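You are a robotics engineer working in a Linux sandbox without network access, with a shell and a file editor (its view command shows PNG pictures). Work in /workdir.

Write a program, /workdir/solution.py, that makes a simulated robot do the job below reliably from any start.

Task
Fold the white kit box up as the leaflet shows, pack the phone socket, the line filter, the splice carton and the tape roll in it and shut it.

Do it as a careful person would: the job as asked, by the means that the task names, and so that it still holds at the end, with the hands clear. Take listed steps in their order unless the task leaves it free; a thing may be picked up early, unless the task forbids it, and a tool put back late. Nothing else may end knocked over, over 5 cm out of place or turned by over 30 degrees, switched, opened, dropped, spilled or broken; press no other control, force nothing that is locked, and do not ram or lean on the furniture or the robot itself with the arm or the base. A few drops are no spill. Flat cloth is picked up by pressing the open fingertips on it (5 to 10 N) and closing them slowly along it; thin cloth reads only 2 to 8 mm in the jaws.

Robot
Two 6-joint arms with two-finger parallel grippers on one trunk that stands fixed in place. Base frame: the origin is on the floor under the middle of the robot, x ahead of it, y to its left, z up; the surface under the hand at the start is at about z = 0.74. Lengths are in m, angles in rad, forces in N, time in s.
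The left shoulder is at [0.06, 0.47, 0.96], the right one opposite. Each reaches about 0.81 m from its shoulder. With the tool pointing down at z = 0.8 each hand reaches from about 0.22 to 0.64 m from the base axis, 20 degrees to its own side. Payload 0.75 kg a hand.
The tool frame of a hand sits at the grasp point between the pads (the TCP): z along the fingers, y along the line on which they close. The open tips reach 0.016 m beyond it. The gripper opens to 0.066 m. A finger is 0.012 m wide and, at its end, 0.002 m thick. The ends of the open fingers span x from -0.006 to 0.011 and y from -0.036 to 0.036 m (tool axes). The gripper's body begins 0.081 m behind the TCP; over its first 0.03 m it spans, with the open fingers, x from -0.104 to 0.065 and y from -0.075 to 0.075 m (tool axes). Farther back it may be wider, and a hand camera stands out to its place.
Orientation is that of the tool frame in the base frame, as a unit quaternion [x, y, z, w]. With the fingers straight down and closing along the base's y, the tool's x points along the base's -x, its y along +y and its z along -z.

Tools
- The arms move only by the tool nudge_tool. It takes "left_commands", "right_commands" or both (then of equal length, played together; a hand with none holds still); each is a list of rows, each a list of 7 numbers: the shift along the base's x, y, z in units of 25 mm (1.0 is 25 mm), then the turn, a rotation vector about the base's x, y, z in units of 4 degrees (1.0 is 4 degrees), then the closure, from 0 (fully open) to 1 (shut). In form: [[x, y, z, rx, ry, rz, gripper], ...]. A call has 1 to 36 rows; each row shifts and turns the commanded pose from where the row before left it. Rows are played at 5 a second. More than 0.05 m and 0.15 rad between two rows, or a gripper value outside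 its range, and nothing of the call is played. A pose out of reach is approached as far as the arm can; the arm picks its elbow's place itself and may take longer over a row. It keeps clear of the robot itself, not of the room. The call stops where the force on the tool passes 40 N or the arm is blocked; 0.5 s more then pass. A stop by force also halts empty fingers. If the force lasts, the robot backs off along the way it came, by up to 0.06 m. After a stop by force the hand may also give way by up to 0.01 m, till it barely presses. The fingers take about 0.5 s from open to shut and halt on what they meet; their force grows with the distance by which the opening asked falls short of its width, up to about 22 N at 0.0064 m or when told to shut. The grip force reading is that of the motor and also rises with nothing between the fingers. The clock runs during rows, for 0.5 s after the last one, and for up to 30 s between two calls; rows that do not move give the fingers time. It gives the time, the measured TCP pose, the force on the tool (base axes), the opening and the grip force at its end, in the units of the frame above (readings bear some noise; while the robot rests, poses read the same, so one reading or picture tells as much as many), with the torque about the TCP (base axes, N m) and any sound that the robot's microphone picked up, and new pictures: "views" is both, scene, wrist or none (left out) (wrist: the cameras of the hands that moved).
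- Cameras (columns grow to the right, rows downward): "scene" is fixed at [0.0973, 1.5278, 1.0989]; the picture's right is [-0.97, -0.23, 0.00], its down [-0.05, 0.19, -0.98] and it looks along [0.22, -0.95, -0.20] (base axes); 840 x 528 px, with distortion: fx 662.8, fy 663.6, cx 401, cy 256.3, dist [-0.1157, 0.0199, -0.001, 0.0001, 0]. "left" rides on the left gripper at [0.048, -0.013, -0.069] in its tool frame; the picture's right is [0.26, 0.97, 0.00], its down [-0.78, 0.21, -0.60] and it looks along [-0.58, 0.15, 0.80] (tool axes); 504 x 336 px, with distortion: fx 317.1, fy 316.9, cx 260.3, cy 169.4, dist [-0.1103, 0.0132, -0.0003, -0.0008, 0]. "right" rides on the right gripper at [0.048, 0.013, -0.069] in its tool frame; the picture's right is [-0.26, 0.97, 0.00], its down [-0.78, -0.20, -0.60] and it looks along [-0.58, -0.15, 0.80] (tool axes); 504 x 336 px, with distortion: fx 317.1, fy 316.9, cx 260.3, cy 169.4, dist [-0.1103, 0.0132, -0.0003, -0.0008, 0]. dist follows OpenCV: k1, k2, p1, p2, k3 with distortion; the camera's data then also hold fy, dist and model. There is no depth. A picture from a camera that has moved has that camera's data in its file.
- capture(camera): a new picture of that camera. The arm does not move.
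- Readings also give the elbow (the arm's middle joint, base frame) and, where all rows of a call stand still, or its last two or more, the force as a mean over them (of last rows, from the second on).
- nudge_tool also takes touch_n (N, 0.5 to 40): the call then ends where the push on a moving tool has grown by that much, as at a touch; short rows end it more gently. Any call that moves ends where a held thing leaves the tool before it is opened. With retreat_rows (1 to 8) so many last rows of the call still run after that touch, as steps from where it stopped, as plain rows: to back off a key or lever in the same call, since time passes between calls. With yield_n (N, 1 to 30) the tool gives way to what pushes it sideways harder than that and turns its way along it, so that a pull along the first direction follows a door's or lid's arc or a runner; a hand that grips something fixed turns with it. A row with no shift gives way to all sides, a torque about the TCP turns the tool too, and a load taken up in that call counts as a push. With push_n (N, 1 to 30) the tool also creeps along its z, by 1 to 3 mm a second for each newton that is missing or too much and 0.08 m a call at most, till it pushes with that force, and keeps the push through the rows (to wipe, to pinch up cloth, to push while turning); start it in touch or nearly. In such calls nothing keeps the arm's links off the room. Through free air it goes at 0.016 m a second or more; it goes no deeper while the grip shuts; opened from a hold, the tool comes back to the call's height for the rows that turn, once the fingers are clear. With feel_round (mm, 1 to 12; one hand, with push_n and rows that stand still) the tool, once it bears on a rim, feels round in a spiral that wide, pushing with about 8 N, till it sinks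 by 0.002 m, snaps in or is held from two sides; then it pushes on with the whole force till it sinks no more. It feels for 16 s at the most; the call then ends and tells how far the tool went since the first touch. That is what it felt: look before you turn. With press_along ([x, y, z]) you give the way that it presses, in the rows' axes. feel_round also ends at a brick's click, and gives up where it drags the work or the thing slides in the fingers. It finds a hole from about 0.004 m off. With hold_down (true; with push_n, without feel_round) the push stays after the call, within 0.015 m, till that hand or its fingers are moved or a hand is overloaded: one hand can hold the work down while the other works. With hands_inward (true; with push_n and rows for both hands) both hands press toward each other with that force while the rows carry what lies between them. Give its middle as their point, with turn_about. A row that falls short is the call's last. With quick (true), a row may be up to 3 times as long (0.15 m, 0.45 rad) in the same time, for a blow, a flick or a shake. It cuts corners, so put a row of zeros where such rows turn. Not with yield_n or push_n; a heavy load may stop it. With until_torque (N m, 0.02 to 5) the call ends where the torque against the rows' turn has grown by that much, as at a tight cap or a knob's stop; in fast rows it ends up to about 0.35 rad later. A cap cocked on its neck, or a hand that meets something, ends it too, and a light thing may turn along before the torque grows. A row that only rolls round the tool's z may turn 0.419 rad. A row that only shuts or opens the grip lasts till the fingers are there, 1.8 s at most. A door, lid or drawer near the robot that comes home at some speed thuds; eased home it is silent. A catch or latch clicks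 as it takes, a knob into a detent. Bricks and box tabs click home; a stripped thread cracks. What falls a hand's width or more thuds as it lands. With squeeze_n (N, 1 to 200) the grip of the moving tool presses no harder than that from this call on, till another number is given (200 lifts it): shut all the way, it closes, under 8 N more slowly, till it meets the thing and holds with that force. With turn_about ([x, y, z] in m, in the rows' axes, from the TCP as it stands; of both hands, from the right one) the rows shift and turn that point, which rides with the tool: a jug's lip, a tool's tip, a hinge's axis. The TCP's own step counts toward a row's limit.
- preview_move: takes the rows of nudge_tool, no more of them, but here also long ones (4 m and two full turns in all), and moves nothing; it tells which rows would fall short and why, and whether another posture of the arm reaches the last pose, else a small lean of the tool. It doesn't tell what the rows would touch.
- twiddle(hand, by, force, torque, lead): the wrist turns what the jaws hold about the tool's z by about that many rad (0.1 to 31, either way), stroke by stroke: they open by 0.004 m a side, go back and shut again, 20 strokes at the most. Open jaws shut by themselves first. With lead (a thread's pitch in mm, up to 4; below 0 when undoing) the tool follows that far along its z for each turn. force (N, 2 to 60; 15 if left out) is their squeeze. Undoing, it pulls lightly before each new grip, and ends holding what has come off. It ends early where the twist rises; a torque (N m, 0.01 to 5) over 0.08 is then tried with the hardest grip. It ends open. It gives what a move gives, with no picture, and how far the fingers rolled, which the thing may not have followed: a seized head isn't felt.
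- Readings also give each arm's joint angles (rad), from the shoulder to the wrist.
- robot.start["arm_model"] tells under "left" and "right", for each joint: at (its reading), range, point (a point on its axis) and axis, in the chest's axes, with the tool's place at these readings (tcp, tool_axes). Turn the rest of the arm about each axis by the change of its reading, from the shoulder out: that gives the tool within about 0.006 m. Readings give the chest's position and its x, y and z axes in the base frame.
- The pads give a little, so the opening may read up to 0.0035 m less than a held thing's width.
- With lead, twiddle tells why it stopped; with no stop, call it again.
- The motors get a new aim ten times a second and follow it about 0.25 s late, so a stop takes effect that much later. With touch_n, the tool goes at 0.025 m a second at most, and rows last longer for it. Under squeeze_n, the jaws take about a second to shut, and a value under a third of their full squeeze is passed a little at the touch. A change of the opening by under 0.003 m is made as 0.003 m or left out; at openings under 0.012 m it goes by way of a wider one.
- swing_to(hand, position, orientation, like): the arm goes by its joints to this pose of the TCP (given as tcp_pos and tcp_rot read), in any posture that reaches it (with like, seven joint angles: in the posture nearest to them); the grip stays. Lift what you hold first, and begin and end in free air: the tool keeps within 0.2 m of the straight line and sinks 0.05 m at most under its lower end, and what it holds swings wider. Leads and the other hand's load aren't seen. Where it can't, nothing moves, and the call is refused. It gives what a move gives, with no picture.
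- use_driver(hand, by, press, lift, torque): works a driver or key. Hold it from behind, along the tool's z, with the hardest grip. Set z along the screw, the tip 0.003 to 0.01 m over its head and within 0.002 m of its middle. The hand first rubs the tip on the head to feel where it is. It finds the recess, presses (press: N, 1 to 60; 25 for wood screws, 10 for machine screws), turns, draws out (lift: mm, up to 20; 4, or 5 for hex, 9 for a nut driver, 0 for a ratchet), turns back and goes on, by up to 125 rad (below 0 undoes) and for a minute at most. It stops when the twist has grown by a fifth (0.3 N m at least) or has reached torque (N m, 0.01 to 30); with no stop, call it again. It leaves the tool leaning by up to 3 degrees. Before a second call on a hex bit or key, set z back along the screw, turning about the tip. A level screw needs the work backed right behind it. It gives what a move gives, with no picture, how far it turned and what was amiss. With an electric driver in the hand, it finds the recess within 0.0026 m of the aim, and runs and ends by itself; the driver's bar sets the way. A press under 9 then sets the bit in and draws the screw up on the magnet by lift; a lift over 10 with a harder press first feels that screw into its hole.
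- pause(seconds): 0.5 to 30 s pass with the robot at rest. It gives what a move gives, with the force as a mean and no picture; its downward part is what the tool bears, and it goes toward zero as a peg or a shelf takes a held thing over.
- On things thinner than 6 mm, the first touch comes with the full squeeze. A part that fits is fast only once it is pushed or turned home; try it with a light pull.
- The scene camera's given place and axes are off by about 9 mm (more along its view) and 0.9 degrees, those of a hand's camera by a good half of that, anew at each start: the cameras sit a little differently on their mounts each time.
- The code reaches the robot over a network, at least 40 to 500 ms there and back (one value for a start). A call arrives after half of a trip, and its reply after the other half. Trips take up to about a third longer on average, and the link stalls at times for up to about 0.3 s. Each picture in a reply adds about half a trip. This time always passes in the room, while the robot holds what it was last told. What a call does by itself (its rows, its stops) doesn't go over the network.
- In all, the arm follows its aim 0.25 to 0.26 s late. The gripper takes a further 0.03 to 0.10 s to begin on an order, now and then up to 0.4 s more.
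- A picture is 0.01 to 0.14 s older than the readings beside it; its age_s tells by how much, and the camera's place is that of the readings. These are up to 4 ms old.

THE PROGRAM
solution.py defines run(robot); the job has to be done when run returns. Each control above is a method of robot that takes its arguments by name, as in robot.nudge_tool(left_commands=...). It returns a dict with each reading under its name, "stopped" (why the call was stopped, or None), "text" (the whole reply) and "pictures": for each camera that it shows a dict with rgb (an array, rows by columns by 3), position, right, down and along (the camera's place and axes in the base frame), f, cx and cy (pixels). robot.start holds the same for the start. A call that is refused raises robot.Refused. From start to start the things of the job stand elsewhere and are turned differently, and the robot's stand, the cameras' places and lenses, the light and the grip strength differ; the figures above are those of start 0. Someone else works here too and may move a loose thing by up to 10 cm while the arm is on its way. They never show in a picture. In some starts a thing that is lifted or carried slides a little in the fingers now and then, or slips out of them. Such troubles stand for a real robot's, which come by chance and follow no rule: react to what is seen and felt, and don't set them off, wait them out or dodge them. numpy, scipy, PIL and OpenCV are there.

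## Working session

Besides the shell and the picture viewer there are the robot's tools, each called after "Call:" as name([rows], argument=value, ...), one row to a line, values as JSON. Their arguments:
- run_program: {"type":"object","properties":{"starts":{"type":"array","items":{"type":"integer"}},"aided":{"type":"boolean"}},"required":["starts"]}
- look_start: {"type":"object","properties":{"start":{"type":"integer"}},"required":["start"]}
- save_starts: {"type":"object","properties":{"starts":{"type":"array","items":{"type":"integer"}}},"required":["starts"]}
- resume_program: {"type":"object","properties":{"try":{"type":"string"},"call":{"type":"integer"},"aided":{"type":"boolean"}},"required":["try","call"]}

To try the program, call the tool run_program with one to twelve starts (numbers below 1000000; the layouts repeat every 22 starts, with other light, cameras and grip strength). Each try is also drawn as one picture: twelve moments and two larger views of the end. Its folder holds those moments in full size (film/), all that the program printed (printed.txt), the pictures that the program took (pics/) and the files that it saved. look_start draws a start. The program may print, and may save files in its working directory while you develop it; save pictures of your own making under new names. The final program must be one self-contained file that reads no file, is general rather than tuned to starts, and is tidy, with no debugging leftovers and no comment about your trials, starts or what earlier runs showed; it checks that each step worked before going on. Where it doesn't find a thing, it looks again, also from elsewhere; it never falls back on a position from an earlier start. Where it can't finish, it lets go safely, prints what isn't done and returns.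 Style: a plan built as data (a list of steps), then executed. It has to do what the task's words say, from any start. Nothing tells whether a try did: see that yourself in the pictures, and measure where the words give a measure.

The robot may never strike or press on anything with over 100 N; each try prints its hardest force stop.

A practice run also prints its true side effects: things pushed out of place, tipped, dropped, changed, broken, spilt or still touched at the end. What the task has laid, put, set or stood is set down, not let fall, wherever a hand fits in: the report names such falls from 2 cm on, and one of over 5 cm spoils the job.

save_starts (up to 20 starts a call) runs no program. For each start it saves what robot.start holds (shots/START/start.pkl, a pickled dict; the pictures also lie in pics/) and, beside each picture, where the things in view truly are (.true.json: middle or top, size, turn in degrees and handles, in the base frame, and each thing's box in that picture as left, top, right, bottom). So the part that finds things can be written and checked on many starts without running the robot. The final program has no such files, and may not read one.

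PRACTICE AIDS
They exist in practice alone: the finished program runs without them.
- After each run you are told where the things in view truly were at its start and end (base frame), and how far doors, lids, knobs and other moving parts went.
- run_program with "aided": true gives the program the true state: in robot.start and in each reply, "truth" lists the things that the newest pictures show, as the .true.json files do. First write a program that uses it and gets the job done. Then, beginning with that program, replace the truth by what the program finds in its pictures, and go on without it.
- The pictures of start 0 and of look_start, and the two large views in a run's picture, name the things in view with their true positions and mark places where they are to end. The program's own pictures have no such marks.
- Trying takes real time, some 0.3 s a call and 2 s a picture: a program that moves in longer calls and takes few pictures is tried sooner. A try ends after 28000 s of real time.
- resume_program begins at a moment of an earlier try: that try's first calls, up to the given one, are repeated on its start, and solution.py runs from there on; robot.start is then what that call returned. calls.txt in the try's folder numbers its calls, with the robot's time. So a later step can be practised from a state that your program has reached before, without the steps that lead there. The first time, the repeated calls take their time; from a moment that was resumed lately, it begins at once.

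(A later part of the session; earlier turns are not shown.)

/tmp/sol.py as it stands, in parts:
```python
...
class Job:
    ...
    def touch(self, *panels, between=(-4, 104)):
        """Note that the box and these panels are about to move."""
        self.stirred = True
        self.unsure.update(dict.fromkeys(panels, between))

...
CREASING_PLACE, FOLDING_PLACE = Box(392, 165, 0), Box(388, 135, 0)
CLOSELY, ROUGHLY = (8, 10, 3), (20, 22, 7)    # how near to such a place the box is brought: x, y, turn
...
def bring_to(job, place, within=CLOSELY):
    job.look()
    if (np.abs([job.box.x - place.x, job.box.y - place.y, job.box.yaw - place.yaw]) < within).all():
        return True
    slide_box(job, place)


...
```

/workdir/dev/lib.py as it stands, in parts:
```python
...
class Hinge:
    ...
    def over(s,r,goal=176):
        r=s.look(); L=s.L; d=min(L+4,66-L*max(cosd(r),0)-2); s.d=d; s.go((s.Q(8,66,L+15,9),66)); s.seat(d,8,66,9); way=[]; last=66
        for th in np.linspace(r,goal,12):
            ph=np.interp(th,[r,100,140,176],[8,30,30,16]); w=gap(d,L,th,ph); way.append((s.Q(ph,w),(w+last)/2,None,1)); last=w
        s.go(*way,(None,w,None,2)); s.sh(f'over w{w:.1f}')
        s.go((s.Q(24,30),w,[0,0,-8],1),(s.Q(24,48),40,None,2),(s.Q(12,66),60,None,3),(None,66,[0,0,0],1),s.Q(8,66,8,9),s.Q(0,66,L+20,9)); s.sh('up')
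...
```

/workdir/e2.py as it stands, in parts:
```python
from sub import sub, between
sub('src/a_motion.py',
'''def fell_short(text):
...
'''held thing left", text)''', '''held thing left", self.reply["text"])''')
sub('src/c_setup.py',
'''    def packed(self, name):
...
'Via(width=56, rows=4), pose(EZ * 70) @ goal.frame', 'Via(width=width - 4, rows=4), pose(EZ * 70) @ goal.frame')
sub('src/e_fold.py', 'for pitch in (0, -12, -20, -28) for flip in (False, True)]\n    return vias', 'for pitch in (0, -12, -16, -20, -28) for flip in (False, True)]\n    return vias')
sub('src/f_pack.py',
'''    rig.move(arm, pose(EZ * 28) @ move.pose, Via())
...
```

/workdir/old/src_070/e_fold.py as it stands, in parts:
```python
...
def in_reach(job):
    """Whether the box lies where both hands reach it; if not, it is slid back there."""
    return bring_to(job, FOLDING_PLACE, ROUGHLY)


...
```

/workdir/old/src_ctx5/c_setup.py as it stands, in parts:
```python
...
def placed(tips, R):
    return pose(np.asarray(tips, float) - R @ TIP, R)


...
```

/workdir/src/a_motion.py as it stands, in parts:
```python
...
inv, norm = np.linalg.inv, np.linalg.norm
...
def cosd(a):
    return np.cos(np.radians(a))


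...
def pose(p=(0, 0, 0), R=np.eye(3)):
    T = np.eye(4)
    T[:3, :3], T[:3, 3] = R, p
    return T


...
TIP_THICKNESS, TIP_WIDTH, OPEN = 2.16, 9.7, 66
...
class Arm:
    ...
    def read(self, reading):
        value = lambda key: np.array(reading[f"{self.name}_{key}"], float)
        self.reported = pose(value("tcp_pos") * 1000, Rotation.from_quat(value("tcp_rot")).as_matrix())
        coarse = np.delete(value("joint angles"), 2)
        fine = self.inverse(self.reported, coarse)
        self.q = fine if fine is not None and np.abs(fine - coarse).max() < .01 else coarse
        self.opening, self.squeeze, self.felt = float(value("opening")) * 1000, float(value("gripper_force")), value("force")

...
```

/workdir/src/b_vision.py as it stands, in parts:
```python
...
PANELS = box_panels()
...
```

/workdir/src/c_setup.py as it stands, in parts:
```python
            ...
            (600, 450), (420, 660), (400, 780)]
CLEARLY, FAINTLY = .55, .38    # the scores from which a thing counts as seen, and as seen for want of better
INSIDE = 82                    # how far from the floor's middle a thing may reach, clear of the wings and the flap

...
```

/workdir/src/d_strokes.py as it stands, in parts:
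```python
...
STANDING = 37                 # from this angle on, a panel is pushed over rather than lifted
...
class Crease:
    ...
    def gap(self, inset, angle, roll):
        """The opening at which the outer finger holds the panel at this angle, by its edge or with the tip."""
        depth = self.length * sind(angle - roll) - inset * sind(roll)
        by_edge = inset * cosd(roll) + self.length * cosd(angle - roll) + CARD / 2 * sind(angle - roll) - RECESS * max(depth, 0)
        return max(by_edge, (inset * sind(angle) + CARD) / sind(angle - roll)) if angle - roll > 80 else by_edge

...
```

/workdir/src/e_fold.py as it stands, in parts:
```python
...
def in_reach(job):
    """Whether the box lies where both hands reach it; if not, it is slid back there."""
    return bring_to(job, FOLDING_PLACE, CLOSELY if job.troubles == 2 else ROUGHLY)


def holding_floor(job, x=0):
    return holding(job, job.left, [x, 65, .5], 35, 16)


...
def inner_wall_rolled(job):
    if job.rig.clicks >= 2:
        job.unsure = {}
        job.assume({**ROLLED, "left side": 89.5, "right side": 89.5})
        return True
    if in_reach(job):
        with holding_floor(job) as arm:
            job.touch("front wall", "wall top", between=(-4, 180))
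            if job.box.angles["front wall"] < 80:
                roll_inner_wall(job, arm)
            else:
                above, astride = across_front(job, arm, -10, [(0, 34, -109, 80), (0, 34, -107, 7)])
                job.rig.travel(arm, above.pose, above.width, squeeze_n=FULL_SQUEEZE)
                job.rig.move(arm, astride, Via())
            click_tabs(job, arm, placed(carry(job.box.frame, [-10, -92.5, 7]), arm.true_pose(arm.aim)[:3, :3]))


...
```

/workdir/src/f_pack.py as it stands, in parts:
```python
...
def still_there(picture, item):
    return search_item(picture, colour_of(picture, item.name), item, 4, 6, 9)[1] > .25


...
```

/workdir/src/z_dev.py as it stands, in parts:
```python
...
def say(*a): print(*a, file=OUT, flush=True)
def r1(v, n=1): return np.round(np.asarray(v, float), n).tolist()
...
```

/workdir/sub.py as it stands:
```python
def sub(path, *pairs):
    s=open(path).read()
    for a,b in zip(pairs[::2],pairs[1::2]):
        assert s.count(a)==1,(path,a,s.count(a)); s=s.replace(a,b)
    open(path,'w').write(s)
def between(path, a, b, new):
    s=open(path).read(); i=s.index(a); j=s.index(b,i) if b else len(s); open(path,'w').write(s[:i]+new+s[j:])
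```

```bash
cd /workdir; cat > /tmp/ed.py <<'EOF'
from sub import sub
sub('src/e_fold.py',
'return bring_to(job, FOLDING_PLACE, CLOSELY if job.troubles == 2 else ROUGHLY)','return bring_to(job, FOLDING_PLACE, ROUGHLY)',
'''    if in_reach(job):
        with holding_floor(job) as arm:
            job.touch("front wall", "wall top", between=(-4, 180))''','''    if bring_to(job, FOLDING_PLACE, CLOSELY if job.troubles else ROUGHLY):
        with holding_floor(job) as arm:
            job.touch("front wall", "wall top", between=(-4, 180))''')
EOF
PYTHONPATH=/workdir python3 /tmp/ed.py; sed -n 1,330p src/b_vision.py
```

```text
# ---------------------------------------------------------------- the box

# Box axes: origin in the middle of the floor's inner face, x to the right side, y to the lid.
CARD, CARD_TOP = 1.6, 741.6
Panel = namedtuple("Panel", "parent hinge outward outline")


def both_halves(half):
    half = np.array(half, float)
    return np.r_[half, half[::-1] * [-1, 1]]


def box_panels():
    panels = {
        "floor": Panel(None, None, None, both_halves([(91, -94.5), (91, 94.6)])),
        "front wall": Panel("floor", -94.5, -EY, both_halves([(91, -146.6), (91, -94.5)])),
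        "wall top": Panel("front wall", -146.6, -EY, both_halves([(88.5, -151.4), (91, -146.6)])),
        "inner wall": Panel("wall top", -151.4, -EY, both_halves(
            [(32.7, -202.1), (35, -204.1), (66.5, -204.1), (68.2, -202.1), (85.5, -202.1), (88.5, -151.4)])),
        "back wall": Panel("floor", 94.6, EY, both_halves([(91, 94.6), (91, 146.7)])),
        "lid": Panel("back wall", 146.7, EY, both_halves([(87.5, 146.7), (87.5, 328.7)])),
        "lid flap": Panel("lid", 328.7, EY, both_halves([(83.5, 328.7), (71.7, 373.4)])),
    }
    for side, s in (("right", 1), ("left", -1)):
        mirrored = lambda points: (np.array(points, float) * [s, 1])[::s]
        panels[f"{side} side"] = Panel("floor", 91 * s, EX * s, mirrored([(91, -92.1), (142.9, -92.1), (142.9, 92.1), (91, 92.1)]))
        panels[f"{side} front ear"] = Panel(f"{side} side", -92.1, -EY, mirrored(
            [(92.8, -92.1), (92.8, -152.5), (131.2, -152.5), (141.4, -132.6), (141.4, -92.1)]))
        panels[f"{side} back ear"] = Panel(f"{side} side", 92.1, EY, mirrored(
            [(92.8, 92.1), (141.5, 92.1), (141.5, 128.4), (131.5, 148.4), (92.8, 148.4)]))
        panels[f"{side} lid wing"] = Panel("lid", 87.5 * s, EX * s, mirrored(
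            [(87.5, 150.6), (100.3, 154.4), (113.2, 166.8), (123.2, 182.2), (132.6, 200.5), (132.6, 306.2), (87.5, 324.2)]))
    return panels


PANELS = box_panels()
ROLLED = {"front wall": 90, "wall top": 87.5, "inner wall": 92, "left front ear": 90, "right front ear": 90}


def rim_samples(outline, spacing=4):
    """Points along a panel's edges, with the direction that leads off the panel."""
    points, outward = [], []
    for a, b in zip(outline, np.roll(outline, -1, 0)):
        length = norm(b - a)
        if length > 7:
            along, n = (b - a) / length, max(1, int((length - 4) / spacing))
            points += [[*(a + along * (2 + (k + .5) * (length - 4) / n)), 0] for k in range(n)]
            outward += [[along[1], -along[0], 0]] * n
    return np.reshape(points, (-1, 3)), np.reshape(outward, (-1, 3))


def is_cut(name, points):
    """Which of a panel's rim points lie on a cut edge rather than on a crease."""
    creases = [panel for other, panel in PANELS.items() if panel.parent and name in (other, panel.parent)]
    return np.all([np.abs(points @ np.abs(panel.outward) - panel.hinge) > .1 for panel in creases], 0)


def family(name):
    """A panel and all that hang on it."""
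    return [name] + [member for child, panel in PANELS.items() if panel.parent == name for member in family(child)]


def half_planes(outline):
    hull = cv2.convexHull(np.float32(outline))[:, 0].astype(float)
    normals = np.array([unit([dy, -dx]) for dx, dy in np.roll(hull, -1, 0) - hull])
    return normals.T, (normals * hull).sum(1)


def face_samples(outline, spacing=3):
    """Points all over a convex outline."""
    (normals, limits), low, high = half_planes(outline), outline.min(0), outline.max(0)
    xs, ys = (np.linspace(a, b, int((b - a) / spacing) + 2) for a, b in zip(low, high))
    points = np.array([(x, y, 0) for x in xs for y in ys])
    return points[(points[:, :2] @ normals - limits < .5).all(1)]


FACES = {name: face_samples(panel.outline) for name, panel in PANELS.items()}
RIMS = {name: rim_samples(panel.outline) for name, panel in PANELS.items()}
RIM_POINTS, RIM_OUTWARD = map(np.concatenate, zip(*RIMS.values()))
RIM_OWNER = np.concatenate([[k] * len(points) for k, (points, _) in enumerate(RIMS.values())]).astype(int)
RIM_PANEL = np.array(list(PANELS))[RIM_OWNER]
RIM_CUT = np.concatenate([is_cut(name, points) for name, (points, _) in RIMS.items()])
HULLS = {name: half_planes(panel.outline) for name, panel in PANELS.items()}


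class Box:
    """Where the box lies and how far each panel is folded."""

    def __init__(self, x, y, yaw, angles=None):
        self.x, self.y, self.yaw = x, y, yaw
        self.angles = dict(angles or dict.fromkeys(PANELS, 0.))

    def but(self, dx=0, dy=0, dyaw=0, angles=()):
        return Box(self.x + dx, self.y + dy, self.yaw + dyaw, {**self.angles, **dict(angles)})

    @property
    def frame(self):
        return pose([self.x, self.y, CARD_TOP], about_z(np.radians(self.yaw)))

    def placements(self):
        """For each panel, the pose that takes points of the flat blank to the base frame."""
        placed = {"floor": self.frame}
        for name, panel in list(PANELS.items())[1:]:
            placed[name] = placed[panel.parent]
            if self.angles[name]:
                pivot = np.abs(panel.outward) * panel.hinge - EZ * CARD / 2
                R = turn(np.cross(panel.outward, EZ), self.angles[name])
                placed[name] = placed[name] @ pose(pivot - R @ pivot, R)
        return placed

    def points(self):
        return np.concatenate([carry(T, FACES[name]) for name, T in self.placements().items()])

    def toward(self, other, share):
        """The box this share of the way to another place, turning about the middle of the blank."""
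        start, end = (carry(box.frame, EY * 85) for box in (self, other))
        yaw = self.yaw + (other.yaw - self.yaw) * share
        return Box(*(start + (end - start) * share - turn(EZ, yaw) @ EY * 85)[:2], yaw, self.angles)

    def rim(self, depths=0):
        """The panels' edges, at these depths under their inner faces: points, directions along them and off the panels."""
        T = np.array(list(self.placements().values()))[RIM_OWNER]
        turned = lambda vectors: (T[:, :3, :3] @ vectors[..., None])[..., 0]
        return (turned(RIM_POINTS - np.multiply.outer(depths, EZ)) + T[:, :3, 3],
                turned(np.cross(EZ, RIM_OUTWARD)), turned(RIM_OUTWARD))

    def faces(self, eye):
        """For each panel, whether the eye sees its outer face, and whether the face seen is bright."""
        T = np.array(list(self.placements().values()))
        outer = ((eye - T[:, :3, 3]) * T[:, :3, 2]).sum(1) < 0
        return outer, ~outer | (T[:, 2, 2] < -.4)

    def seen_through(self, eye, points):
        """The panel met first on each line of sight through these points (-1 for none), and at what share of their distance."""
        first, nearest = np.full(points.shape[:-1], -1), np.full(points.shape[:-1], np.inf)
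        for k, ((normals, limits), T) in enumerate(zip(HULLS.values(), self.placements().values())):
            e, p = (eye - T[:3, 3]) @ T[:3, :3], (points - T[:3, 3]) @ T[:3, :3]
            drop = e[2] - p[..., 2]
            reach = (e[2] + CARD * (e[2] < 0)) / np.where(np.abs(drop) < 1e-6, 1e-6, drop)
            hit = e[:2] + (p[..., :2] - e[:2]) * reach[..., None]
            met = (reach > 0) & (reach < nearest) & (hit @ normals - limits < .2).all(-1)
            first[met], nearest[met] = k, reach[met]
        return first, nearest


# ---------------------------------------------------------------- pictures

def square(size):
    return np.ones((size, size), np.uint8)


def broad(mask, size):
    """The parts of a mask that are at least this many cells wide."""
    return cv2.morphologyEx(np.uint8(mask), cv2.MORPH_OPEN, square(size)) > 0


class Picture:
    """A hand camera's picture, the pose from which it was taken, and how card-like each pixel is."""

    def __init__(self, shot, arm):
        self.rgb, self.q = np.asarray(shot["rgb"]), arm.q.copy()
        self.focal, self.centre = np.array([shot["f"], shot.get("fy", shot["f"])]), np.array([shot["cx"], shot["cy"]])
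        self.dist = np.array(shot.get("dist", np.zeros(5)), float)
        axes = Rotation.from_matrix(np.array([shot["right"], shot["down"], shot["along"]]).T).as_matrix()
        self.pose = pose(np.array(shot["position"]) * 1000, axes)
        self.mount = inv(arm.reported) @ self.pose
        self.smooth = cv2.GaussianBlur(self.rgb.astype(np.float32), (0, 0), .7)
        red, _, blue = cv2.split(cv2.GaussianBlur(self.smooth, (0, 0), .8) + 1)
        self.level = np.percentile(red, 85)
        self.black = np.maximum(red, blue) < .36 * self.level
        self.dark = cv2.dilate(cv2.erode(np.uint8(self.black), square(5)), square(13))
        self.tint, self.blue = blue / red, np.ascontiguousarray(self.smooth[..., 2])
        lines = cv2.dilate(cv2.morphologyEx(self.blue, cv2.MORPH_BLACKHAT, square(7)), square(3))
        self.thin_lines = np.clip(lines / (.14 * self.level), 0, 1)

    def judge(self, card_tint, bench_tint):
        self.card = np.clip((self.tint - bench_tint) / (card_tint - bench_tint) * 2 - .5, 0, 1).astype(np.float32)
        self.card[self.smooth.max(2) < 60] = 0
        self.paleness, self.bench_tint = np.float32(self.blue - bench_tint * self.smooth[..., 0]), bench_tint

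    def project(self, points, T=None):
        T = self.pose if T is None else T
        c = (points - T[:3, 3]) @ T[:3, :3]
        xy = c[..., :2] / np.maximum(c[..., 2:], 1)
        x, y, k = xy[..., 0], xy[..., 1], self.dist
        r2 = np.minimum(x * x + y * y, 2.5)
        radial = 1 + k[0] * r2 + k[1] * r2 * r2
        bent = np.stack([x * radial + 2 * k[2] * x * y + k[3] * (r2 + 2 * x * x),
                         y * radial + k[2] * (r2 + 2 * y * y) + 2 * k[3] * x * y], -1)
        return bent * self.focal + self.centre

    def shows(self, pixels, border=4):
        size = np.array(self.rgb.shape[1::-1])
        return ((pixels > border) & (pixels < size - 1 - border)).all(-1)


def sample(image, pixels):
    if not pixels.size:
        return np.zeros(pixels.shape[:-1])
    flat = np.float32(np.clip(pixels, -1e4, 1e4)).reshape(len(pixels), -1, 2)
    return cv2.remap(image, flat, None, cv2.INTER_LINEAR, borderMode=cv2.BORDER_REPLICATE).reshape(pixels.shape[:-1])


def peaks(values, steps, least):
    """For each row of values, where among these half-pixel steps its peak lies; NaN if it has none this high."""
    i, each = np.clip(values.argmax(1), 1, len(steps) - 2), np.arange(len(values))
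    a, b, c = values[each, i - 1], values[each, i], values[each, i + 1]
    return np.where((b > least) & (b >= a) & (b >= c), steps[i] + .5 * np.clip(.5 * (a - c) / (a - 2 * b + c - 1e-6), -1, 1), np.nan)


def find_edges(image, pixels, normals, reach, contrast):
    """The strongest fall in brightness along each normal: where it is, and whether there is one."""
    steps = np.arange(-reach - 1.5, reach + 1.6, .5)
    values = sample(image, pixels[:, None] + normals[:, None] * steps[:, None])
    offsets = peaks(values[:, :-4] - values[:, 4:], steps[2:-2], contrast)
    return pixels + normals * np.nan_to_num(offsets)[:, None], ~np.isnan(offsets)


def image_normals(picture, points, along, outward, T=None):
    pixels = picture.project(points, T)
    d = picture.project(points + along, T) - pixels
    normals = d[:, ::-1] * [1, -1] / (norm(d, axis=1, keepdims=True) + 1e-9)
    return pixels, normals * np.sign(((picture.project(points + outward, T) - pixels) * normals).sum(1))[:, None]


Edges = namedtuple("Edges", "index depths points pixels normals outline")


def box_edges(picture, box, T=None, cuts=False):
    """The rim points where bright card ends against the bench, and with cuts also those where it ends at a cut edge or gap.

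    The outer faces of standing panels take on the bench's colour and do not count as bright.
    """
    eye = (picture.pose if T is None else T)[:3, 3]
    outer, bright = box.faces(eye)
    depths = CARD * (outer & bright)[RIM_OWNER]
    points, along, outward = box.rim(depths)
    sight = (points - eye) / norm(points - eye, axis=1, keepdims=True)
    aside = np.cross(along, sight)
    width = norm(aside, axis=1) + 1e-9
    aside *= (np.sign((aside * outward).sum(1)) * np.where(bright[RIM_OWNER], 1, -1) / width)[:, None]
    panels, shares = box.seen_through(eye, points + np.array([-2.5, 0, 1, 3.2])[:, None, None] * aside)
    outline = (panels[2:] < 0).all(0) & (RIM_CUT | (depths > 0))
    cut = RIM_CUT & ((outward * sight).sum(1) < -.6) & ((shares[1] > .996) | (panels[1] == RIM_OWNER))
    cut |= (RIM_PANEL == "lid") & (depths > 0) & (panels[0] == RIM_OWNER)
    keep = (panels[0] >= 0) & bright[panels[0]] & (width > .45) & (outline | cut & cuts)
    pixels, normals = image_normals(picture, points[keep], along[keep], aside[keep], T)
    return Edges(np.flatnonzero(keep), depths, points[keep], pixels, normals, outline[keep])


def in_sight(picture, pixels):
    return picture.shows(pixels) & (sample(picture.hidden, pixels) == 0)


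def card_follows(before, after, middle):
    """Whether the card round this point of the bench has moved with the camera between two pictures."""
    points = middle + np.stack([*np.mgrid[-110:111:1.5, -110:111:1.5], np.zeros((148, 148))], -1)
    then, now = before.project(points), after.project(points)
    if_left, if_carried, seen = (sample(picture.card, pixels) > .5 for picture, pixels in ((before, then), (before, now), (after, now)))
    telling = (if_left != if_carried) & in_sight(before, then) & in_sight(before, now) & in_sight(after, now)
    return (seen == if_carried)[telling].sum() > .55 * telling.sum() + 20


def search_box(pictures, box, shift, spin, stride, leave_out=()):
    """Slide and turn the box's outline over the pictures; the best place and its score."""
    grid, angles = np.arange(-shift, shift + 1e-6, stride), np.linspace(-spin, spin, 2 * int(spin * 2.2 / stride) + 1)
    shifts = np.array([(x, y, 0) for x in grid for y in grid])
    middle, scores = carry(box.frame, EY * 80), np.zeros((len(angles), len(shifts)))
    for picture in pictures:
        edges = box_edges(picture, box)
        chosen = np.flatnonzero(~np.isin(RIM_PANEL[edges.index], leave_out))[::3]
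        pixel_stride = stride * picture.focal[0] / (picture.pose[2, 3] - CARD_TOP) * .8
        blurred = cv2.GaussianBlur(picture.card, (0, 0), pixel_stride / 2)
        for score, angle in zip(scores, angles if len(chosen) else ()):
            across = edges.normals[chosen] @ turn(EZ, -angle)[:2, :2].T * pixel_stride
            pixels = picture.project((edges.points[chosen] - middle) @ turn(EZ, angle).T + middle + shifts[:, None])
            score += ((sample(blurred, pixels - across) - sample(blurred, pixels + across)) * in_sight(picture, pixels)).sum(1)
    a, k = np.unravel_index(scores.argmax(), scores.shape)
    origin = turn(EZ, angles[a]) @ (box.frame[:3, 3] - middle) + middle + shifts[k]
    return Box(*origin[:2], box.yaw + angles[a], box.angles), scores.max()


def search_angles(pictures, box, ranges, step, reach=3.5):
    """The box with these panels at the angles that explain the pictures best, and their lead over quite other angles."""
    def evidence(picture, candidate):
        e = box_edges(picture, candidate, cuts=True)
        fall = sample(picture.card, e.pixels - reach * e.normals) - sample(picture.card, e.pixels + reach * e.normals)
        return (np.where(e.outline, fall, sample(picture.thin_lines, e.pixels + e.normals)) - .4) @ in_sight(picture, e.pixels)
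    grid = np.array(list(product(*[np.arange(low, high + 1, step) for low, high in ranges.values()])))
    boxes = [box.but(angles=zip(ranges, angles)) for angles in grid]
    scores = np.array([sum(evidence(picture, candidate) for picture in pictures) for candidate in boxes])
    scores -= .01 * np.abs(grid - [box.angles[name] for name in ranges]).sum(1)
    best = scores.argmax()
    return boxes[best], scores[best] - scores[np.abs(grid - grid[best]).max(1) > 20].max(initial=-np.inf)


def best_angles(pictures, box, loose):
    """Search the loose panels' angles one by one, but a wall's together with that of the panel on it."""
    chains, leads = [("front wall", "wall top"), ("back wall", "lid")], [np.inf]
    for group in chains + [(name,) for name in PANELS if name not in sum(chains, ())]:
        ranges = {name: loose[name] for name in group if name in loose}
        if len(ranges) == 2:
            box, lead = search_angles(pictures, box, ranges, 6, 7)
            box = search_angles(pictures, box, {name: box.angles[name] + np.array([-9, 9]) for name in ranges}, 2)[0]
        elif ranges:
            box, lead = search_angles(pictures, box, ranges, 3)
        leads += [lead] if ranges else []
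    return box, min(leads)


def match_box(picture, edges, reach):
    """How far along its normal the picture has each edge point, NaN if nowhere. An outline must part card from bench."""
    steps = np.arange(-reach - 4, reach + 4.1, .5)
    pixels = edges.pixels[:, None] + edges.normals[:, None] * steps[:, None]
    along = edges.normals[:, None, ::-1] * [2, -2]
    blue, pale, card = (sum(sample(image, pixels + k * along) for k in (-1, 0, 1)) / 3
                        for image in (picture.blue, picture.paleness, picture.card))
    at = lambda values, offset: values[:, 7 + offset:len(steps) - 7 + offset]
    outline = (at(pale, -2) - at(pale, 2)) * 2 * np.clip(2 * (at(card, -4) - at(card, 7)), 0, 1)
    return peaks(np.where(edges.outline[:, None], outline, at(blue, -2) - at(blue, 2)), at(steps[None], 0)[0], .07 * picture.level)


class Freedom:
    """What a fit may vary about a box: its place, the angles of the loose panels, and a little those of the standing ones."""

    def __init__(self, box, loose):
        locked = ROLLED if box.angles["inner wall"] else ()
        self.box, self.names = box, [name for name in PANELS if name in loose or box.angles[name] and name not in locked]
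```

```bash
cd /workdir; sed -n 331,660p src/b_vision.py
```

```text
        self.known = np.diag(np.r_[20, 20, 7, [15 if name in loose else 1.5 for name in self.names]] ** -2.)
        self.wanted = np.r_[1, 1, 2.5, [.3 * (np.ptp(loose.get(name, 0)) > 30) for name in self.names]]
        self.motions = np.array([self.varied(d).rim()[0] - self.varied(-d).rim()[0] for d in np.eye(len(self.known)) / 2])

    def varied(self, x):
        return self.box.but(*x[:3], {name: self.box.angles[name] + d for name, d in zip(self.names, x[3:])})

    def slopes(self, picture, edges, T=None):
        return ((picture.project(edges.points + self.motions[:, edges.index], T) - edges.pixels) * edges.normals).sum(-1).T

    def doubts(self, information):
        """What stays uncertain, as mm at the box's edges."""
        return np.sqrt(np.diag(inv(self.known + information))) * self.wanted

    def promise(self, picture, T=None):
        """The information to be had from a picture like this one, taken from this pose."""
        edges = box_edges(picture, self.box, T, cuts=True)
        J = self.slopes(picture, edges, T)[picture.shows(edges.pixels, 15) & (sample(picture.fingers, edges.pixels) == 0)]
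        return J.T @ J * TRUST


Fit = namedtuple("Fit", "box share score doubt")
TRUST = .12    # the weight of an edge point, per px squared; neighbours err alike


def fit_box(pictures, box, loose, leave_out=()):
    """Refine the box's place and angles on its edges."""
    free = Freedom(box, loose)
    x = np.zeros(len(free.known))
    for reach in (7, 3.5, 2):
        parts = []
        for picture in pictures:
            edges = box_edges(picture, free.varied(x), cuts=True)
            used = in_sight(picture, edges.pixels) & ~np.isin(RIM_PANEL[edges.index], leave_out)
            parts.append((np.nan_to_num(-match_box(picture, edges, reach), nan=99)[used], free.slopes(picture, edges)[used]))
        e, J = map(np.concatenate, zip(*parts))
        for scale in np.geomspace(reach / 2, reach / 3, 8):
            weighted = J.T / (1 + (e / scale) ** 2) ** 2 * TRUST
            step = -np.linalg.solve(weighted @ J + free.known, weighted @ e + free.known @ x)
            x, e = x + step, e + J @ step
    close = (np.abs(e) < 1.3).sum()
    return Fit(free.varied(x), close / max(len(e), 40), close - .4 * len(e), free.doubts(weighted @ J).max())


def locate_box(pictures, box, loose):
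    """Fit the box near where it was or, failing that, farther off. loose gives the range of angles of the panels that may have moved."""
    unsure = [member for name in loose for member in family(name)]
    fits, tried = [], []
    for slack in (0, 18, 50, 130):
        if slack > 18 and max(fit.share for fit in fits) > .85:
            break
        start = search_box(pictures, box, slack, slack / 4, 10, unsure)[0] if slack > 18 else box
        start = search_box(pictures, start, 18, 4, 3, unsure)[0] if slack else box
        start = fit_box(pictures, start, {}, unsure).box
        if all(norm(start.rim()[0] - other, axis=1).max() > 2 for other in tried):
            tried.append(start.rim()[0])
            start, lead = best_angles(pictures, start, loose)
            fit = fit_box(pictures, start, loose)
            fits.append(fit._replace(doubt=max(fit.doubt, 3 / (lead + .1))))
    return max(fits, key=lambda fit: fit.score)


# ---------------------------------------------------------------- the things to pack

BENCH = CARD_TOP - CARD
SIZES = {"phone socket": (55, 55, 24), "line filter": (60, 40, 22), "splice carton": (70, 45, 25), "tape roll": (54, 54, 19)}
GRID = np.stack([*np.mgrid[230:770:3, -420:930:3], np.zeros((180, 450))], -1)    # the bench, seen from above


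class Item:
    """One of the things to pack, lying flat."""

    def __init__(self, name, x, y, yaw):
        self.name, self.x, self.y, self.yaw = name, x, y, yaw
        self.length, self.width, self.height = SIZES[name]
        self.round = name == "tape roll"

    @property
    def frame(self):
        return pose([self.x, self.y, BENCH], about_z(np.radians(self.yaw)))

    def rim(self):
        """Points round its foot and the directions that lead off it, in its own axes."""
        if self.round:
            outward = np.array([[cosd(a), sind(a), 0] for a in range(0, 360, 9)])
            return outward * self.width / 2, outward
        return rim_samples(np.array([[1, -1], [1, 1], [-1, 1], [-1, -1]]) * [self.length, self.width] / 2, 5)

    def points(self):
        """Points all over its top."""
        rim = self.rim()[0]
        return carry(self.frame, np.concatenate([rim * scale for scale in np.linspace(.1, 1, 8)]) + EZ * self.height)


def colour_of(picture, name):
    """How much each pixel looks like this thing, from 0 to about 1."""
    red, green, blue = cv2.split(picture.smooth + 1)
    if name == "phone socket":
        return np.float32(blue / picture.level * 3)
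    if name == "line filter":
        return np.float32(np.clip((.62 - red / picture.level) / .25, 0, 1))
    likeness = (red / green - 1.65) / .6 if name == "tape roll" else (.8 - blue / red / picture.bench_tint) / .25 * (green > .62 * red)
    return np.float32(np.clip(likeness, 0, 1) * (red > 25))


def likely_places(picture, name, colour, count=6):
    """The bench points over which the picture has a spot of this thing's colour and size; for the socket, its jack."""
    pixels = picture.project(GRID + EZ * (BENCH + SIZES[name][2]))
    seen = np.float32(picture.shows(pixels) & (sample(picture.fingers, pixels) == 0))
    blurred = lambda image, size: cv2.GaussianBlur(sample(image, pixels) * seen, (0, 0), size / 3)
    white = blurred(picture.card * (picture.blue > .6 * picture.level), 13)
    if name == "phone socket":
        spots = (1 - blurred(np.float32(picture.blue > .72 * cv2.dilate(picture.blue, square(25))), 4)) * (white - .45) * 3 * seen
    elif name == "splice carton":
        spots = blurred(colour, 22) * white * 2
    else:
        spots = blurred(colour, 17) - blurred(colour, 40)
    tops = np.argwhere((spots == cv2.dilate(spots, square(13))) & (spots > .04))
    return [GRID[tuple(top)] for top in sorted(tops, key=lambda top: -spots[tuple(top)])[:count]]


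def search_item(picture, colour, item, shift, spin, steps):
    """Slide and turn a thing's outline over the picture; the best place and the mean contrast along its outline."""
    grid = np.linspace(-shift, shift, steps)
    shifts = np.array([(x, y, 0) for x in grid for y in grid])[:, None]
    rim, off_rim = item.rim()
    best, across = (-np.inf, item), max(1.8, shift / steps * 2)
    for yaw in [item.yaw] if item.round else item.yaw + np.linspace(-spin, spin, 2 * steps + 1):
        T = Item(item.name, item.x, item.y, yaw).frame
        points, outward = carry(T, rim), off_rim @ T[:3, :3].T
        side_shows = (((picture.pose[:3, 3] - points) * outward).sum(1) > 0) & (item.name != "phone socket")
        points[~side_shows, 2] += item.height
        inner, outer = (picture.project(points + shifts + outward * s) for s in (-across, across))
        seen = picture.shows(outer) & (sample(picture.fingers, outer) == 0)
        score = (np.tanh(1.5 * (sample(colour, inner) - sample(colour, outer))) * seen).mean(1)
        k = score.argmax()
        if score[k] > best[0]:
            best = (score[k], Item(item.name, item.x + shifts[k, 0, 0], item.y + shifts[k, 0, 1], yaw))
    return best[1], best[0]


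def find_item(picture, name, known=None):
    """The thing as the picture shows it, or None, and how clearly. It is readily believed to be where it was known to be."""
    colour, found = colour_of(picture, name), [(None, 0)]
    if known:
        item, score = search_item(picture, colour, known, 4, 6, 9)
        found.append((item, score + .2))
    for x, y, _ in likely_places(picture, name, colour):
        item = search_item(picture, colour, Item(name, x, y, 0), *((8, 45, 9) if name == "phone socket" else (33, 90, 17)))[0]
        found.append(search_item(picture, colour, item, 3, 6, 7))
    return max(found, key=lambda pair: pair[1])


def bare_bench(picture):
    """Where on the grid the picture shows nothing but the bench."""
    pixels = picture.project(GRID + EZ * BENCH)
    return broad(in_sight(picture, pixels) & (np.abs(sample(picture.tint, pixels) / picture.bench_tint - 1) < .15), 3)


# ---------------------------------------------------------------- calibration

# Three edges of a finger (tool axes, y from its inner face), each with a point beside it on the finger.
FINGER_EDGES = np.array([[(8.11, 2.16, 15.26), (16.07, 19.76, -25)], [(8.11, 0, 15.26), (-1.64, 0, 15.26)],
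                         [(-1.64, 0, 15.26), (-16.43, 4.04, -25)]])
# Spreads of the joint offsets and of the errors of the camera's mount, the arm's base and the tool.
SPREADS = np.r_[.015, .015, .015, .06, .04, .05, [5] * 3, [.007] * 3, [8] * 3, [.012] * 3, .4, .4, .8, [.001] * 3]


def finger_samples():
    points, along, outward = [], [], []
    for s in (1, -1):
        for (a, b), ts in zip(FINGER_EDGES, (np.linspace(.08, 1, 10), np.linspace(.15, .85, 6), np.linspace(.08, 1, 10))):
            for t in ts:
                p = a + (b - a) * t
                points.append((p + EY * OPEN / 2) * [1, s, 1])
                along.append(unit(b - a) * [1, s, 1])
                outward.append(unit(p - [0, 3, -5]) * [1, s, 1])
    return np.array(points), np.array(along), np.array(outward)


class Camera:
    """A hand's camera. Its pictures of the flat blank and of the fingers calibrate it and its arm."""

    def __init__(self, rig, arm):
        self.rig, self.arm, self.rng = rig, arm, np.random.default_rng(1)
        self.last = Picture(rig.robot.start["pictures"][arm.name], arm)
        self.mount = self.last.mount
        self.forget()

    def forget(self):
        self.views, self.fingers, self.tints, self.hidden = [], None, None, None
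        self.adopt(np.zeros(24))

    def pose_at(self, q, values=None):
        offsets, mount, base, tool = (self.values if values is None else values).reshape(4, 6)
        return twist(base) @ self.arm.forward(q + offsets) @ twist(tool) @ twist(mount) @ self.mount

    def take(self):
        """The picture of the last move, or a new one."""
        name = self.arm.name
        shot = self.rig.reply.get("pictures", {}).pop(name, None) or self.rig.robot.capture(camera=name)["pictures"][name]
        picture = self.last = Picture(shot, self.arm)
        picture.pose = self.pose_at(picture.q)
        picture.fingers = picture.dark if self.hidden is None else self.hidden
        picture.hidden = picture.dark | picture.fingers
        picture.judge(*(self.tints or self.guess_tints(picture)))
        return picture

    @staticmethod
    def guess_tints(picture):
        tints = picture.tint[picture.smooth[..., 0] >= np.percentile(picture.smooth[..., 0], 40)]
        card, bench = np.percentile(tints, [97, 25])
        return (card, bench) if card > 1.25 * bench else (1.6 * bench, bench)

    def aim(self, target, distance, R):
        """The tool pose with these axes from which the camera sees the target in its middle."""
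        T = pose(R=R) @ self.mount
        return pose(np.asarray(target) - T[:3, 2] * distance - T[:3, 3], R)

    def add_view(self, picture, box, slack):
        """Fit the camera's pose to the flat blank's outline. Returns whether it fits."""
        T = box.frame @ inv(search_box([picture], box, slack, slack / 6, max(3, slack / 10))[0].frame) @ picture.pose
        for reach in (16, 12, 8, 5, 3, 2):
            points, pixels, normals = box_edges(picture, box, T)[2:5]
            found, good = find_edges(picture.blue if reach < 8 else picture.paleness, pixels, normals, reach, 14)
            good &= picture.shows(pixels) & in_sight(picture, found)
            if good.sum() < 60:
                return False
            errors = lambda x: ((picture.project(points[good], T @ twist(x)) - found[good]) * normals[good]).sum(1)
            fit = least_squares(lambda x: np.r_[errors(x), x[:3] / 50, x[3:] * 5], np.zeros(6),
                                loss="cauchy", f_scale=reach / 4, x_scale=[1] * 3 + [.003] * 3)
            T = T @ twist(fit.x)
        expected = in_sight(picture, pixels).sum()
        if (np.abs(fit.fun[:-6]) < .7).sum() < max(50, .65 * expected):
            return False
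        weight = np.linalg.cholesky(fit.jac.T @ fit.jac).T
        self.views.append((picture, inv(box.frame) @ T, weight))
        inner, outer = (np.median(sample(picture.tint, pixels[good] + s * normals[good])) for s in (-6, 6))
        self.tints = (inner, outer) if self.tints is None else tuple(.7 * np.array(self.tints) + .3 * np.array([inner, outer]))
        return True

    def find_fingers(self):
        """Against the brightest background of all views, find the fingers' edges and mask them."""
        picture = self.views[0][0]
        red = np.sort([view[0].smooth[..., 0] for view in self.views], 0)[-2]
        self.hidden = cv2.dilate((red < .55 * np.median(red)).astype(np.uint8), square(9))
        points, along, outward = finger_samples()
        x = np.zeros(6)
        for reach in (30, 15, 6, 3, 2):
            pixels, normals = image_normals(picture, points, along, outward, twist(x) @ self.mount)
            found, good = find_edges(-red, pixels, normals, reach, 25)
            good &= picture.shows(found)

            def errors(x, p=points[good], f=found[good], n=normals[good]):
                return ((picture.project(p, twist(x) @ self.mount) - f) * n).sum(1)
            x = least_squares(lambda x: np.r_[errors(x), x / SPREADS[6:12] / 4], x, loss="soft_l1",
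                              f_scale=reach / 4, x_scale=SPREADS[6:12]).x
        self.fingers = errors

    def adjust(self, box, free_box):
        """Find the errors that explain all views, and with free_box the blank's place too."""
        def errors(x):
            frame = box.but(*x[24:] * free_box).frame
            parts = [x[:24] / SPREADS, x[24:] / 200]
            for picture, seen, weight in self.views:
                D = inv(frame @ seen) @ self.pose_at(picture.q, x[:24])
                parts.append(weight @ np.r_[D[:3, 3], cv2.Rodrigues(D[:3, :3])[0].ravel()] * 1.2)
            if self.fingers:
                parts.append(self.fingers(x[6:12]) * 3)
            return np.concatenate(parts)
        fit = least_squares(errors, np.r_[self.values, 0, 0, 0], x_scale=np.r_[SPREADS, 10, 10, 1], loss="soft_l1", f_scale=3)
        self.adopt(fit.x[:24])
        self.misfits = norm(fit.fun[27:27 + 6 * len(self.views)].reshape(-1, 6), axis=1)
        box = box.but(*fit.x[24:] * free_box)
        if len(self.views) > 5 and self.misfits.max() > max(12, 4 * np.median(self.misfits)):
            del self.views[self.misfits.argmax()]
            return self.adjust(box, free_box)
        return box

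    def adopt(self, values):
        self.values = np.array(values)
        offsets, _, base, tool = self.values.reshape(4, 6)
        self.arm.offsets, self.arm.base, self.arm.tool = offsets, twist(base), twist(tool)

    def align(self, box, T):
        """Shift the frame along the bench, the box with it, till it agrees with the robot's own readings at this pose."""
        shift = (self.arm.forward(self.arm.solve(T)) - T)[:2, 3]
        self.adopt(self.values + np.r_[np.zeros(12), shift, np.zeros(10)])
        return box.but(*shift)

    def viewpoints(self, frame, extent, distances, floor, count):
        """Joint angles from which the camera looks down at points within this extent of a frame's origin."""
        arm, options = self.arm, []
        for _ in range(8000):
            tilt, nod, spin, *offset = self.rng.uniform(-1, 1, 6)
            R = turn(EX, 40 * tilt) @ turn(EY, 35 * nod) @ turn(EZ, 140 * spin) @ DOWN
            if (R @ self.mount[:3, 2])[2] > -.72:
                continue
            T = self.aim(carry(frame, np.multiply(offset, [*extent, 0])), self.rng.uniform(*distances), R)
            x, _, z = T[:3, 3]
            if 270 < x < 490 and 270 < x - 130 * R[0, 2] < 490 and z > floor and arm.room([T]) > .25:
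                q = arm.joints_for(T)
                options += [q] * int(abs(q[3]) < 1.3 and abs(q[5]) < 2.6)
            if len(options) == count:
                break
        return options

    def plan_views(self, box, count):
        """Poses over the blank that tell most about the errors, in a short order."""
        options, gains = self.viewpoints(box.frame @ pose(EY * 60), (50, 210), (230, 400), BENCH + 100, 120), []
        for q in options:
            C = inv(self.pose_at(q))
            moved = [C @ self.pose_at(q, self.values + d) for d in np.diag(SPREADS) * .01]
            J = np.array([np.r_[D[:3, 3] / .5, logr(D[:3, :3]) / .0015] for D in moved]).T * 100
            gains.append(J.T @ J)
        known, chosen = np.eye(24), []
        while len(chosen) < min(count, len(options)):
            k = max(set(range(len(options))) - set(chosen), key=lambda k: np.linalg.slogdet(known + gains[k])[1])
            known = known + gains[k]
            chosen.append(k)
        return sorted((options[k] for k in chosen), key=lambda q: q[5] * np.sign(-self.arm.q[5] + 1e-9))
```

```bash
cd /workdir; cat > /tmp/ed.py <<'EOF'
from sub import sub
sub('src/b_vision.py',
'''        placed = {"floor": self.frame}
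        for name, panel in list(PANELS.items())[1:]:
            placed[name] = placed[panel.parent]
''','''        poses = {"floor": self.frame}
        for name, panel in list(PANELS.items())[1:]:
            poses[name] = poses[panel.parent]
''',
'''                placed[name] = placed[name] @ pose(pivot - R @ pivot, R)
        return placed''','''                poses[name] = poses[name] @ pose(pivot - R @ pivot, R)
        return poses''',
'''        self.misfits = norm(fit.fun''','''        misfits = norm(fit.fun''',
'''        if len(self.views) > 5 and self.misfits.max() > max(12, 4 * np.median(self.misfits)):
            del self.views[self.misfits.argmax()]''','''        if len(self.views) > 5 and misfits.max() > max(12, 4 * np.median(misfits)):
            del self.views[misfits.argmax()]''')
sub('src/c_setup.py',
'''CLEARLY, FAINTLY = .55, .38    # the scores from which a thing counts as seen, and as seen for want of better
INSIDE = 82                    # how far''','''# The scores from which a thing counts as seen, as seen for want of better, and as not gone from under the fingers.
CLEARLY, FAINTLY, BARELY = .55, .38, .25
INSIDE = 82    # how far''')
sub('src/f_pack.py','item, 4, 6, 9)[1] > .25','item, 4, 6, 9)[1] > BARELY')
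EOF
PYTHONPATH=/workdir python3 /tmp/ed.py; grep -n "misfits" src/z_dev.py fake.py | head -3
cat src/[a-m]_*.py > /tmp/clean.py; python3 - <<'EOF'
import ast,re,collections
s=open('/tmp/clean.py').read(); t=ast.parse(s)
cnt=collections.Counter(re.findall(r'[A-Za-z_]\w*',s))
defs=set()
for n in ast.walk(t):
    if isinstance(n,(ast.FunctionDef,ast.ClassDef)): defs.add(n.name)
    if isinstance(n,ast.Name) and isinstance(n.ctx,ast.Store): defs.add(n.id)
    if isinstance(n,ast.Attribute) and isinstance(n.ctx,ast.Store): defs.add(n.attr)
    if isinstance(n,ast.alias): defs.add(n.asname or n.name)
print('once:',[d for d in defs if cnt[d]<2])
# attributes stored but never loaded
st={n.attr for n in ast.walk(t) if isinstance(n,ast.Attribute) and isinstance(n.ctx,ast.Store)}; ld={n.attr for n in ast.walk(t) if isinstance(n,ast.Attribute) and isinstance(n.ctx,ast.Load)}
print('attr never read:',st-ld)
# locals never read
for f in ast.walk(t):
    if isinstance(f,ast.FunctionDef):
        S={n.id for n in ast.walk(f) if isinstance(n,ast.Name) and isinstance(n.ctx,ast.Store)}|{a.arg for a in f.args.args}
        L={n.id for n in ast.walk(f) if isinstance(n,ast.Name) and isinstance(n.ctx,ast.Load)}
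        if S-L-{'_','self'}: print(f.name,S-L-{'_','self'})
print(max(map(len,s.split('\n'))), sum(len(l)>140 for l in s.split('\n')), len(s.split('\n')))
EOF
cat fall.sh fo.sh; python3 -m pyflakes /tmp/clean.py 2>&1 | head
```

```text
src/z_dev.py:126:        if step.work is calibrate: c = job.cameras[job.rig.arms[a[0]]]; say('  cal', r1(c.misfits, 0))
fake.py:39:def _adj(c,box,free): c.misfits=[]; return box
once: ['run', 'felt']
attr never read: {'felt'}
search_box {'score'}
places_in_box {'arm'}
148 3 2129
cp /workdir/solution.py /tmp/sol.py; export SOL=/tmp/sol.py OMP_NUM_THREADS=1 OPENBLAS_NUM_THREADS=1
echo ${@:-$(seq 0 21)} | tr ' ' '\n' | xargs -P 2 -I{} sh -c 'python3 /workdir/fake.py {} > /tmp/fake{}.txt 2>&1'
for s in "$@"; do echo -n "$s: "; cat /tmp/fake$s.txt | grep -v "^# \|cal [18]\|heard\|True$\|^  d[0-9]" | sed 's/ n[0-9]* / /' | uniq | tr '\n' '|' | sed 's/  */ /g; s/tilt0 //g; s/skew0 //g; s/plan //g; s/line f/F/g; s/splice/C/g; s/phone/S/g; s/tape r/T/g' | cut -c1-900; echo; done
python3.13: No module named pyflakes
```

```bash
cd /workdir; grep -n "felt" src/z_dev.py fake.py src/x1[0-4].py | cut -c1-200; awk 'length>140{print FILENAME": "FNR": "$0}' src/[a-m]_*.py
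```

```text
src/z_dev.py:58:            a.read(r); t += f" {a.name[0]}{str([round(v) for v in carry(B @ a.true_pose(), TIP)]).replace(' ', '')}e{str([round(v) for v in a.miss()]).replace(' ', '')} w{a.opening:.1f
src/x12.py:13:        th = L.truth; say(name, call_no(job), 'tilt', th.get('box', {}).get('tilt'), r1(np.array(th['box']['centre']) * 1000), angles_text(th), 'miss', r1(arm.miss()), 'F', r1(arm.felt))
src/x13.py:12:        job.rig.robot.take(L.r.capture(camera='left')); th = L.truth; say(name, call_no(job), 'tilt', th.get('box', {}).get('tilt'), r1(np.array(th['box']['centre']) * 1000), angles_text
src/d_strokes.py: 34:         self.inset = min(OPEN - self.length * cosd(rest) - 3.2, 22) if rest < STANDING else min(OPEN - self.gap(0, rest, 0) - 7, self.length)
src/d_strokes.py: 43:             return min(room, .28) + 4 * min(room, .08) - .003 * (abs(self.pitch) + spin) - .005 * (self.pitch > 0) - .0004 * shift + .024 * self.top
src/d_strokes.py: 215:     """Work a panel with the left hand till it rests at this angle, at this place or wherever the blank lies. A fold goes no further than over."""
```

```bash
cd /workdir; cat > /tmp/ed.py <<'EOF'
from sub import sub
sub('src/a_motion.py','self.opening, self.squeeze, self.felt = float(value("opening")) * 1000, float(value("gripper_force")), value("force")','self.opening, self.squeeze = float(value("opening")) * 1000, float(value("gripper_force"))')
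sub('src/d_strokes.py',
'''        self.inset = min(OPEN - self.length * cosd(rest) - 3.2, 22) if rest < STANDING else min(OPEN - self.gap(0, rest, 0) - 7, self.length)
''','''        if rest < STANDING:
            self.inset = min(OPEN - self.length * cosd(rest) - 3.2, 22)
        else:
            self.inset = min(OPEN - self.gap(0, rest, 0) - 7, self.length)
''',
'''            return min(room, .28) + 4 * min(room, .08) - .003 * (abs(self.pitch) + spin) - .005 * (self.pitch > 0) - .0004 * shift + .024 * self.top
''','''            awkward = .003 * (abs(self.pitch) + spin) + .005 * (self.pitch > 0) + .0004 * shift
            return min(room, .28) + 4 * min(room, .08) + .024 * self.top - awkward
''',
'''    """Work a panel with the left hand till it rests at this angle, at this place or wherever the blank lies. A fold goes no further than over."""
''','''    """Work a panel with the left hand till it rests at the angle enough; no fold goes further than over.

    The blank is first brought to the place or, with none, worked where it lies.
    """
''')
s=open('src/z_dev.py').read()
s=s.replace("a.read(r); t +=","a.read(r); a.felt = np.array(r[a.name + '_force']); t +=").replace("say('  cal', r1(c.misfits, 0))","say('  cal')")
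open('src/z_dev.py','w').write(s)
EOF
PYTHONPATH=/workdir python3 /tmp/ed.py; sh m.sh; time sh fall.sh 17 7; sh fo.sh 17 7; cat src/[a-m]_*.py > solution.py; python3 -m py_compile solution.py
```

```text
17: The box is folded, packed and shut.| cal| l S None| r S -> 338,-24| l S -> 414,87| l F None| r F tilt24 -> 338,-24| l F -> 343,104| l C None| r C -> 338,-24| l C -> 430,162| l T None| r T -> 338,-24| l T -> 352,169|MB 201 real 29 sim 1310.000000000001 |||

7: The box is folded, packed and shut.| cal| l F -> 350,636| l S tilt12 -> 470,636| l C tilt45 skew16 -> 398,708| cal| l S -> 414,87| l F -> 343,104| l C -> 430,162| l T None| r T tilt24 skew30 -> 338,-24| l T -> 352,169|MB 200 real 30 sim 1395.7999999999995 |||

real	0m31.118s
user	0m59.344s
sys	0m0.491s
```

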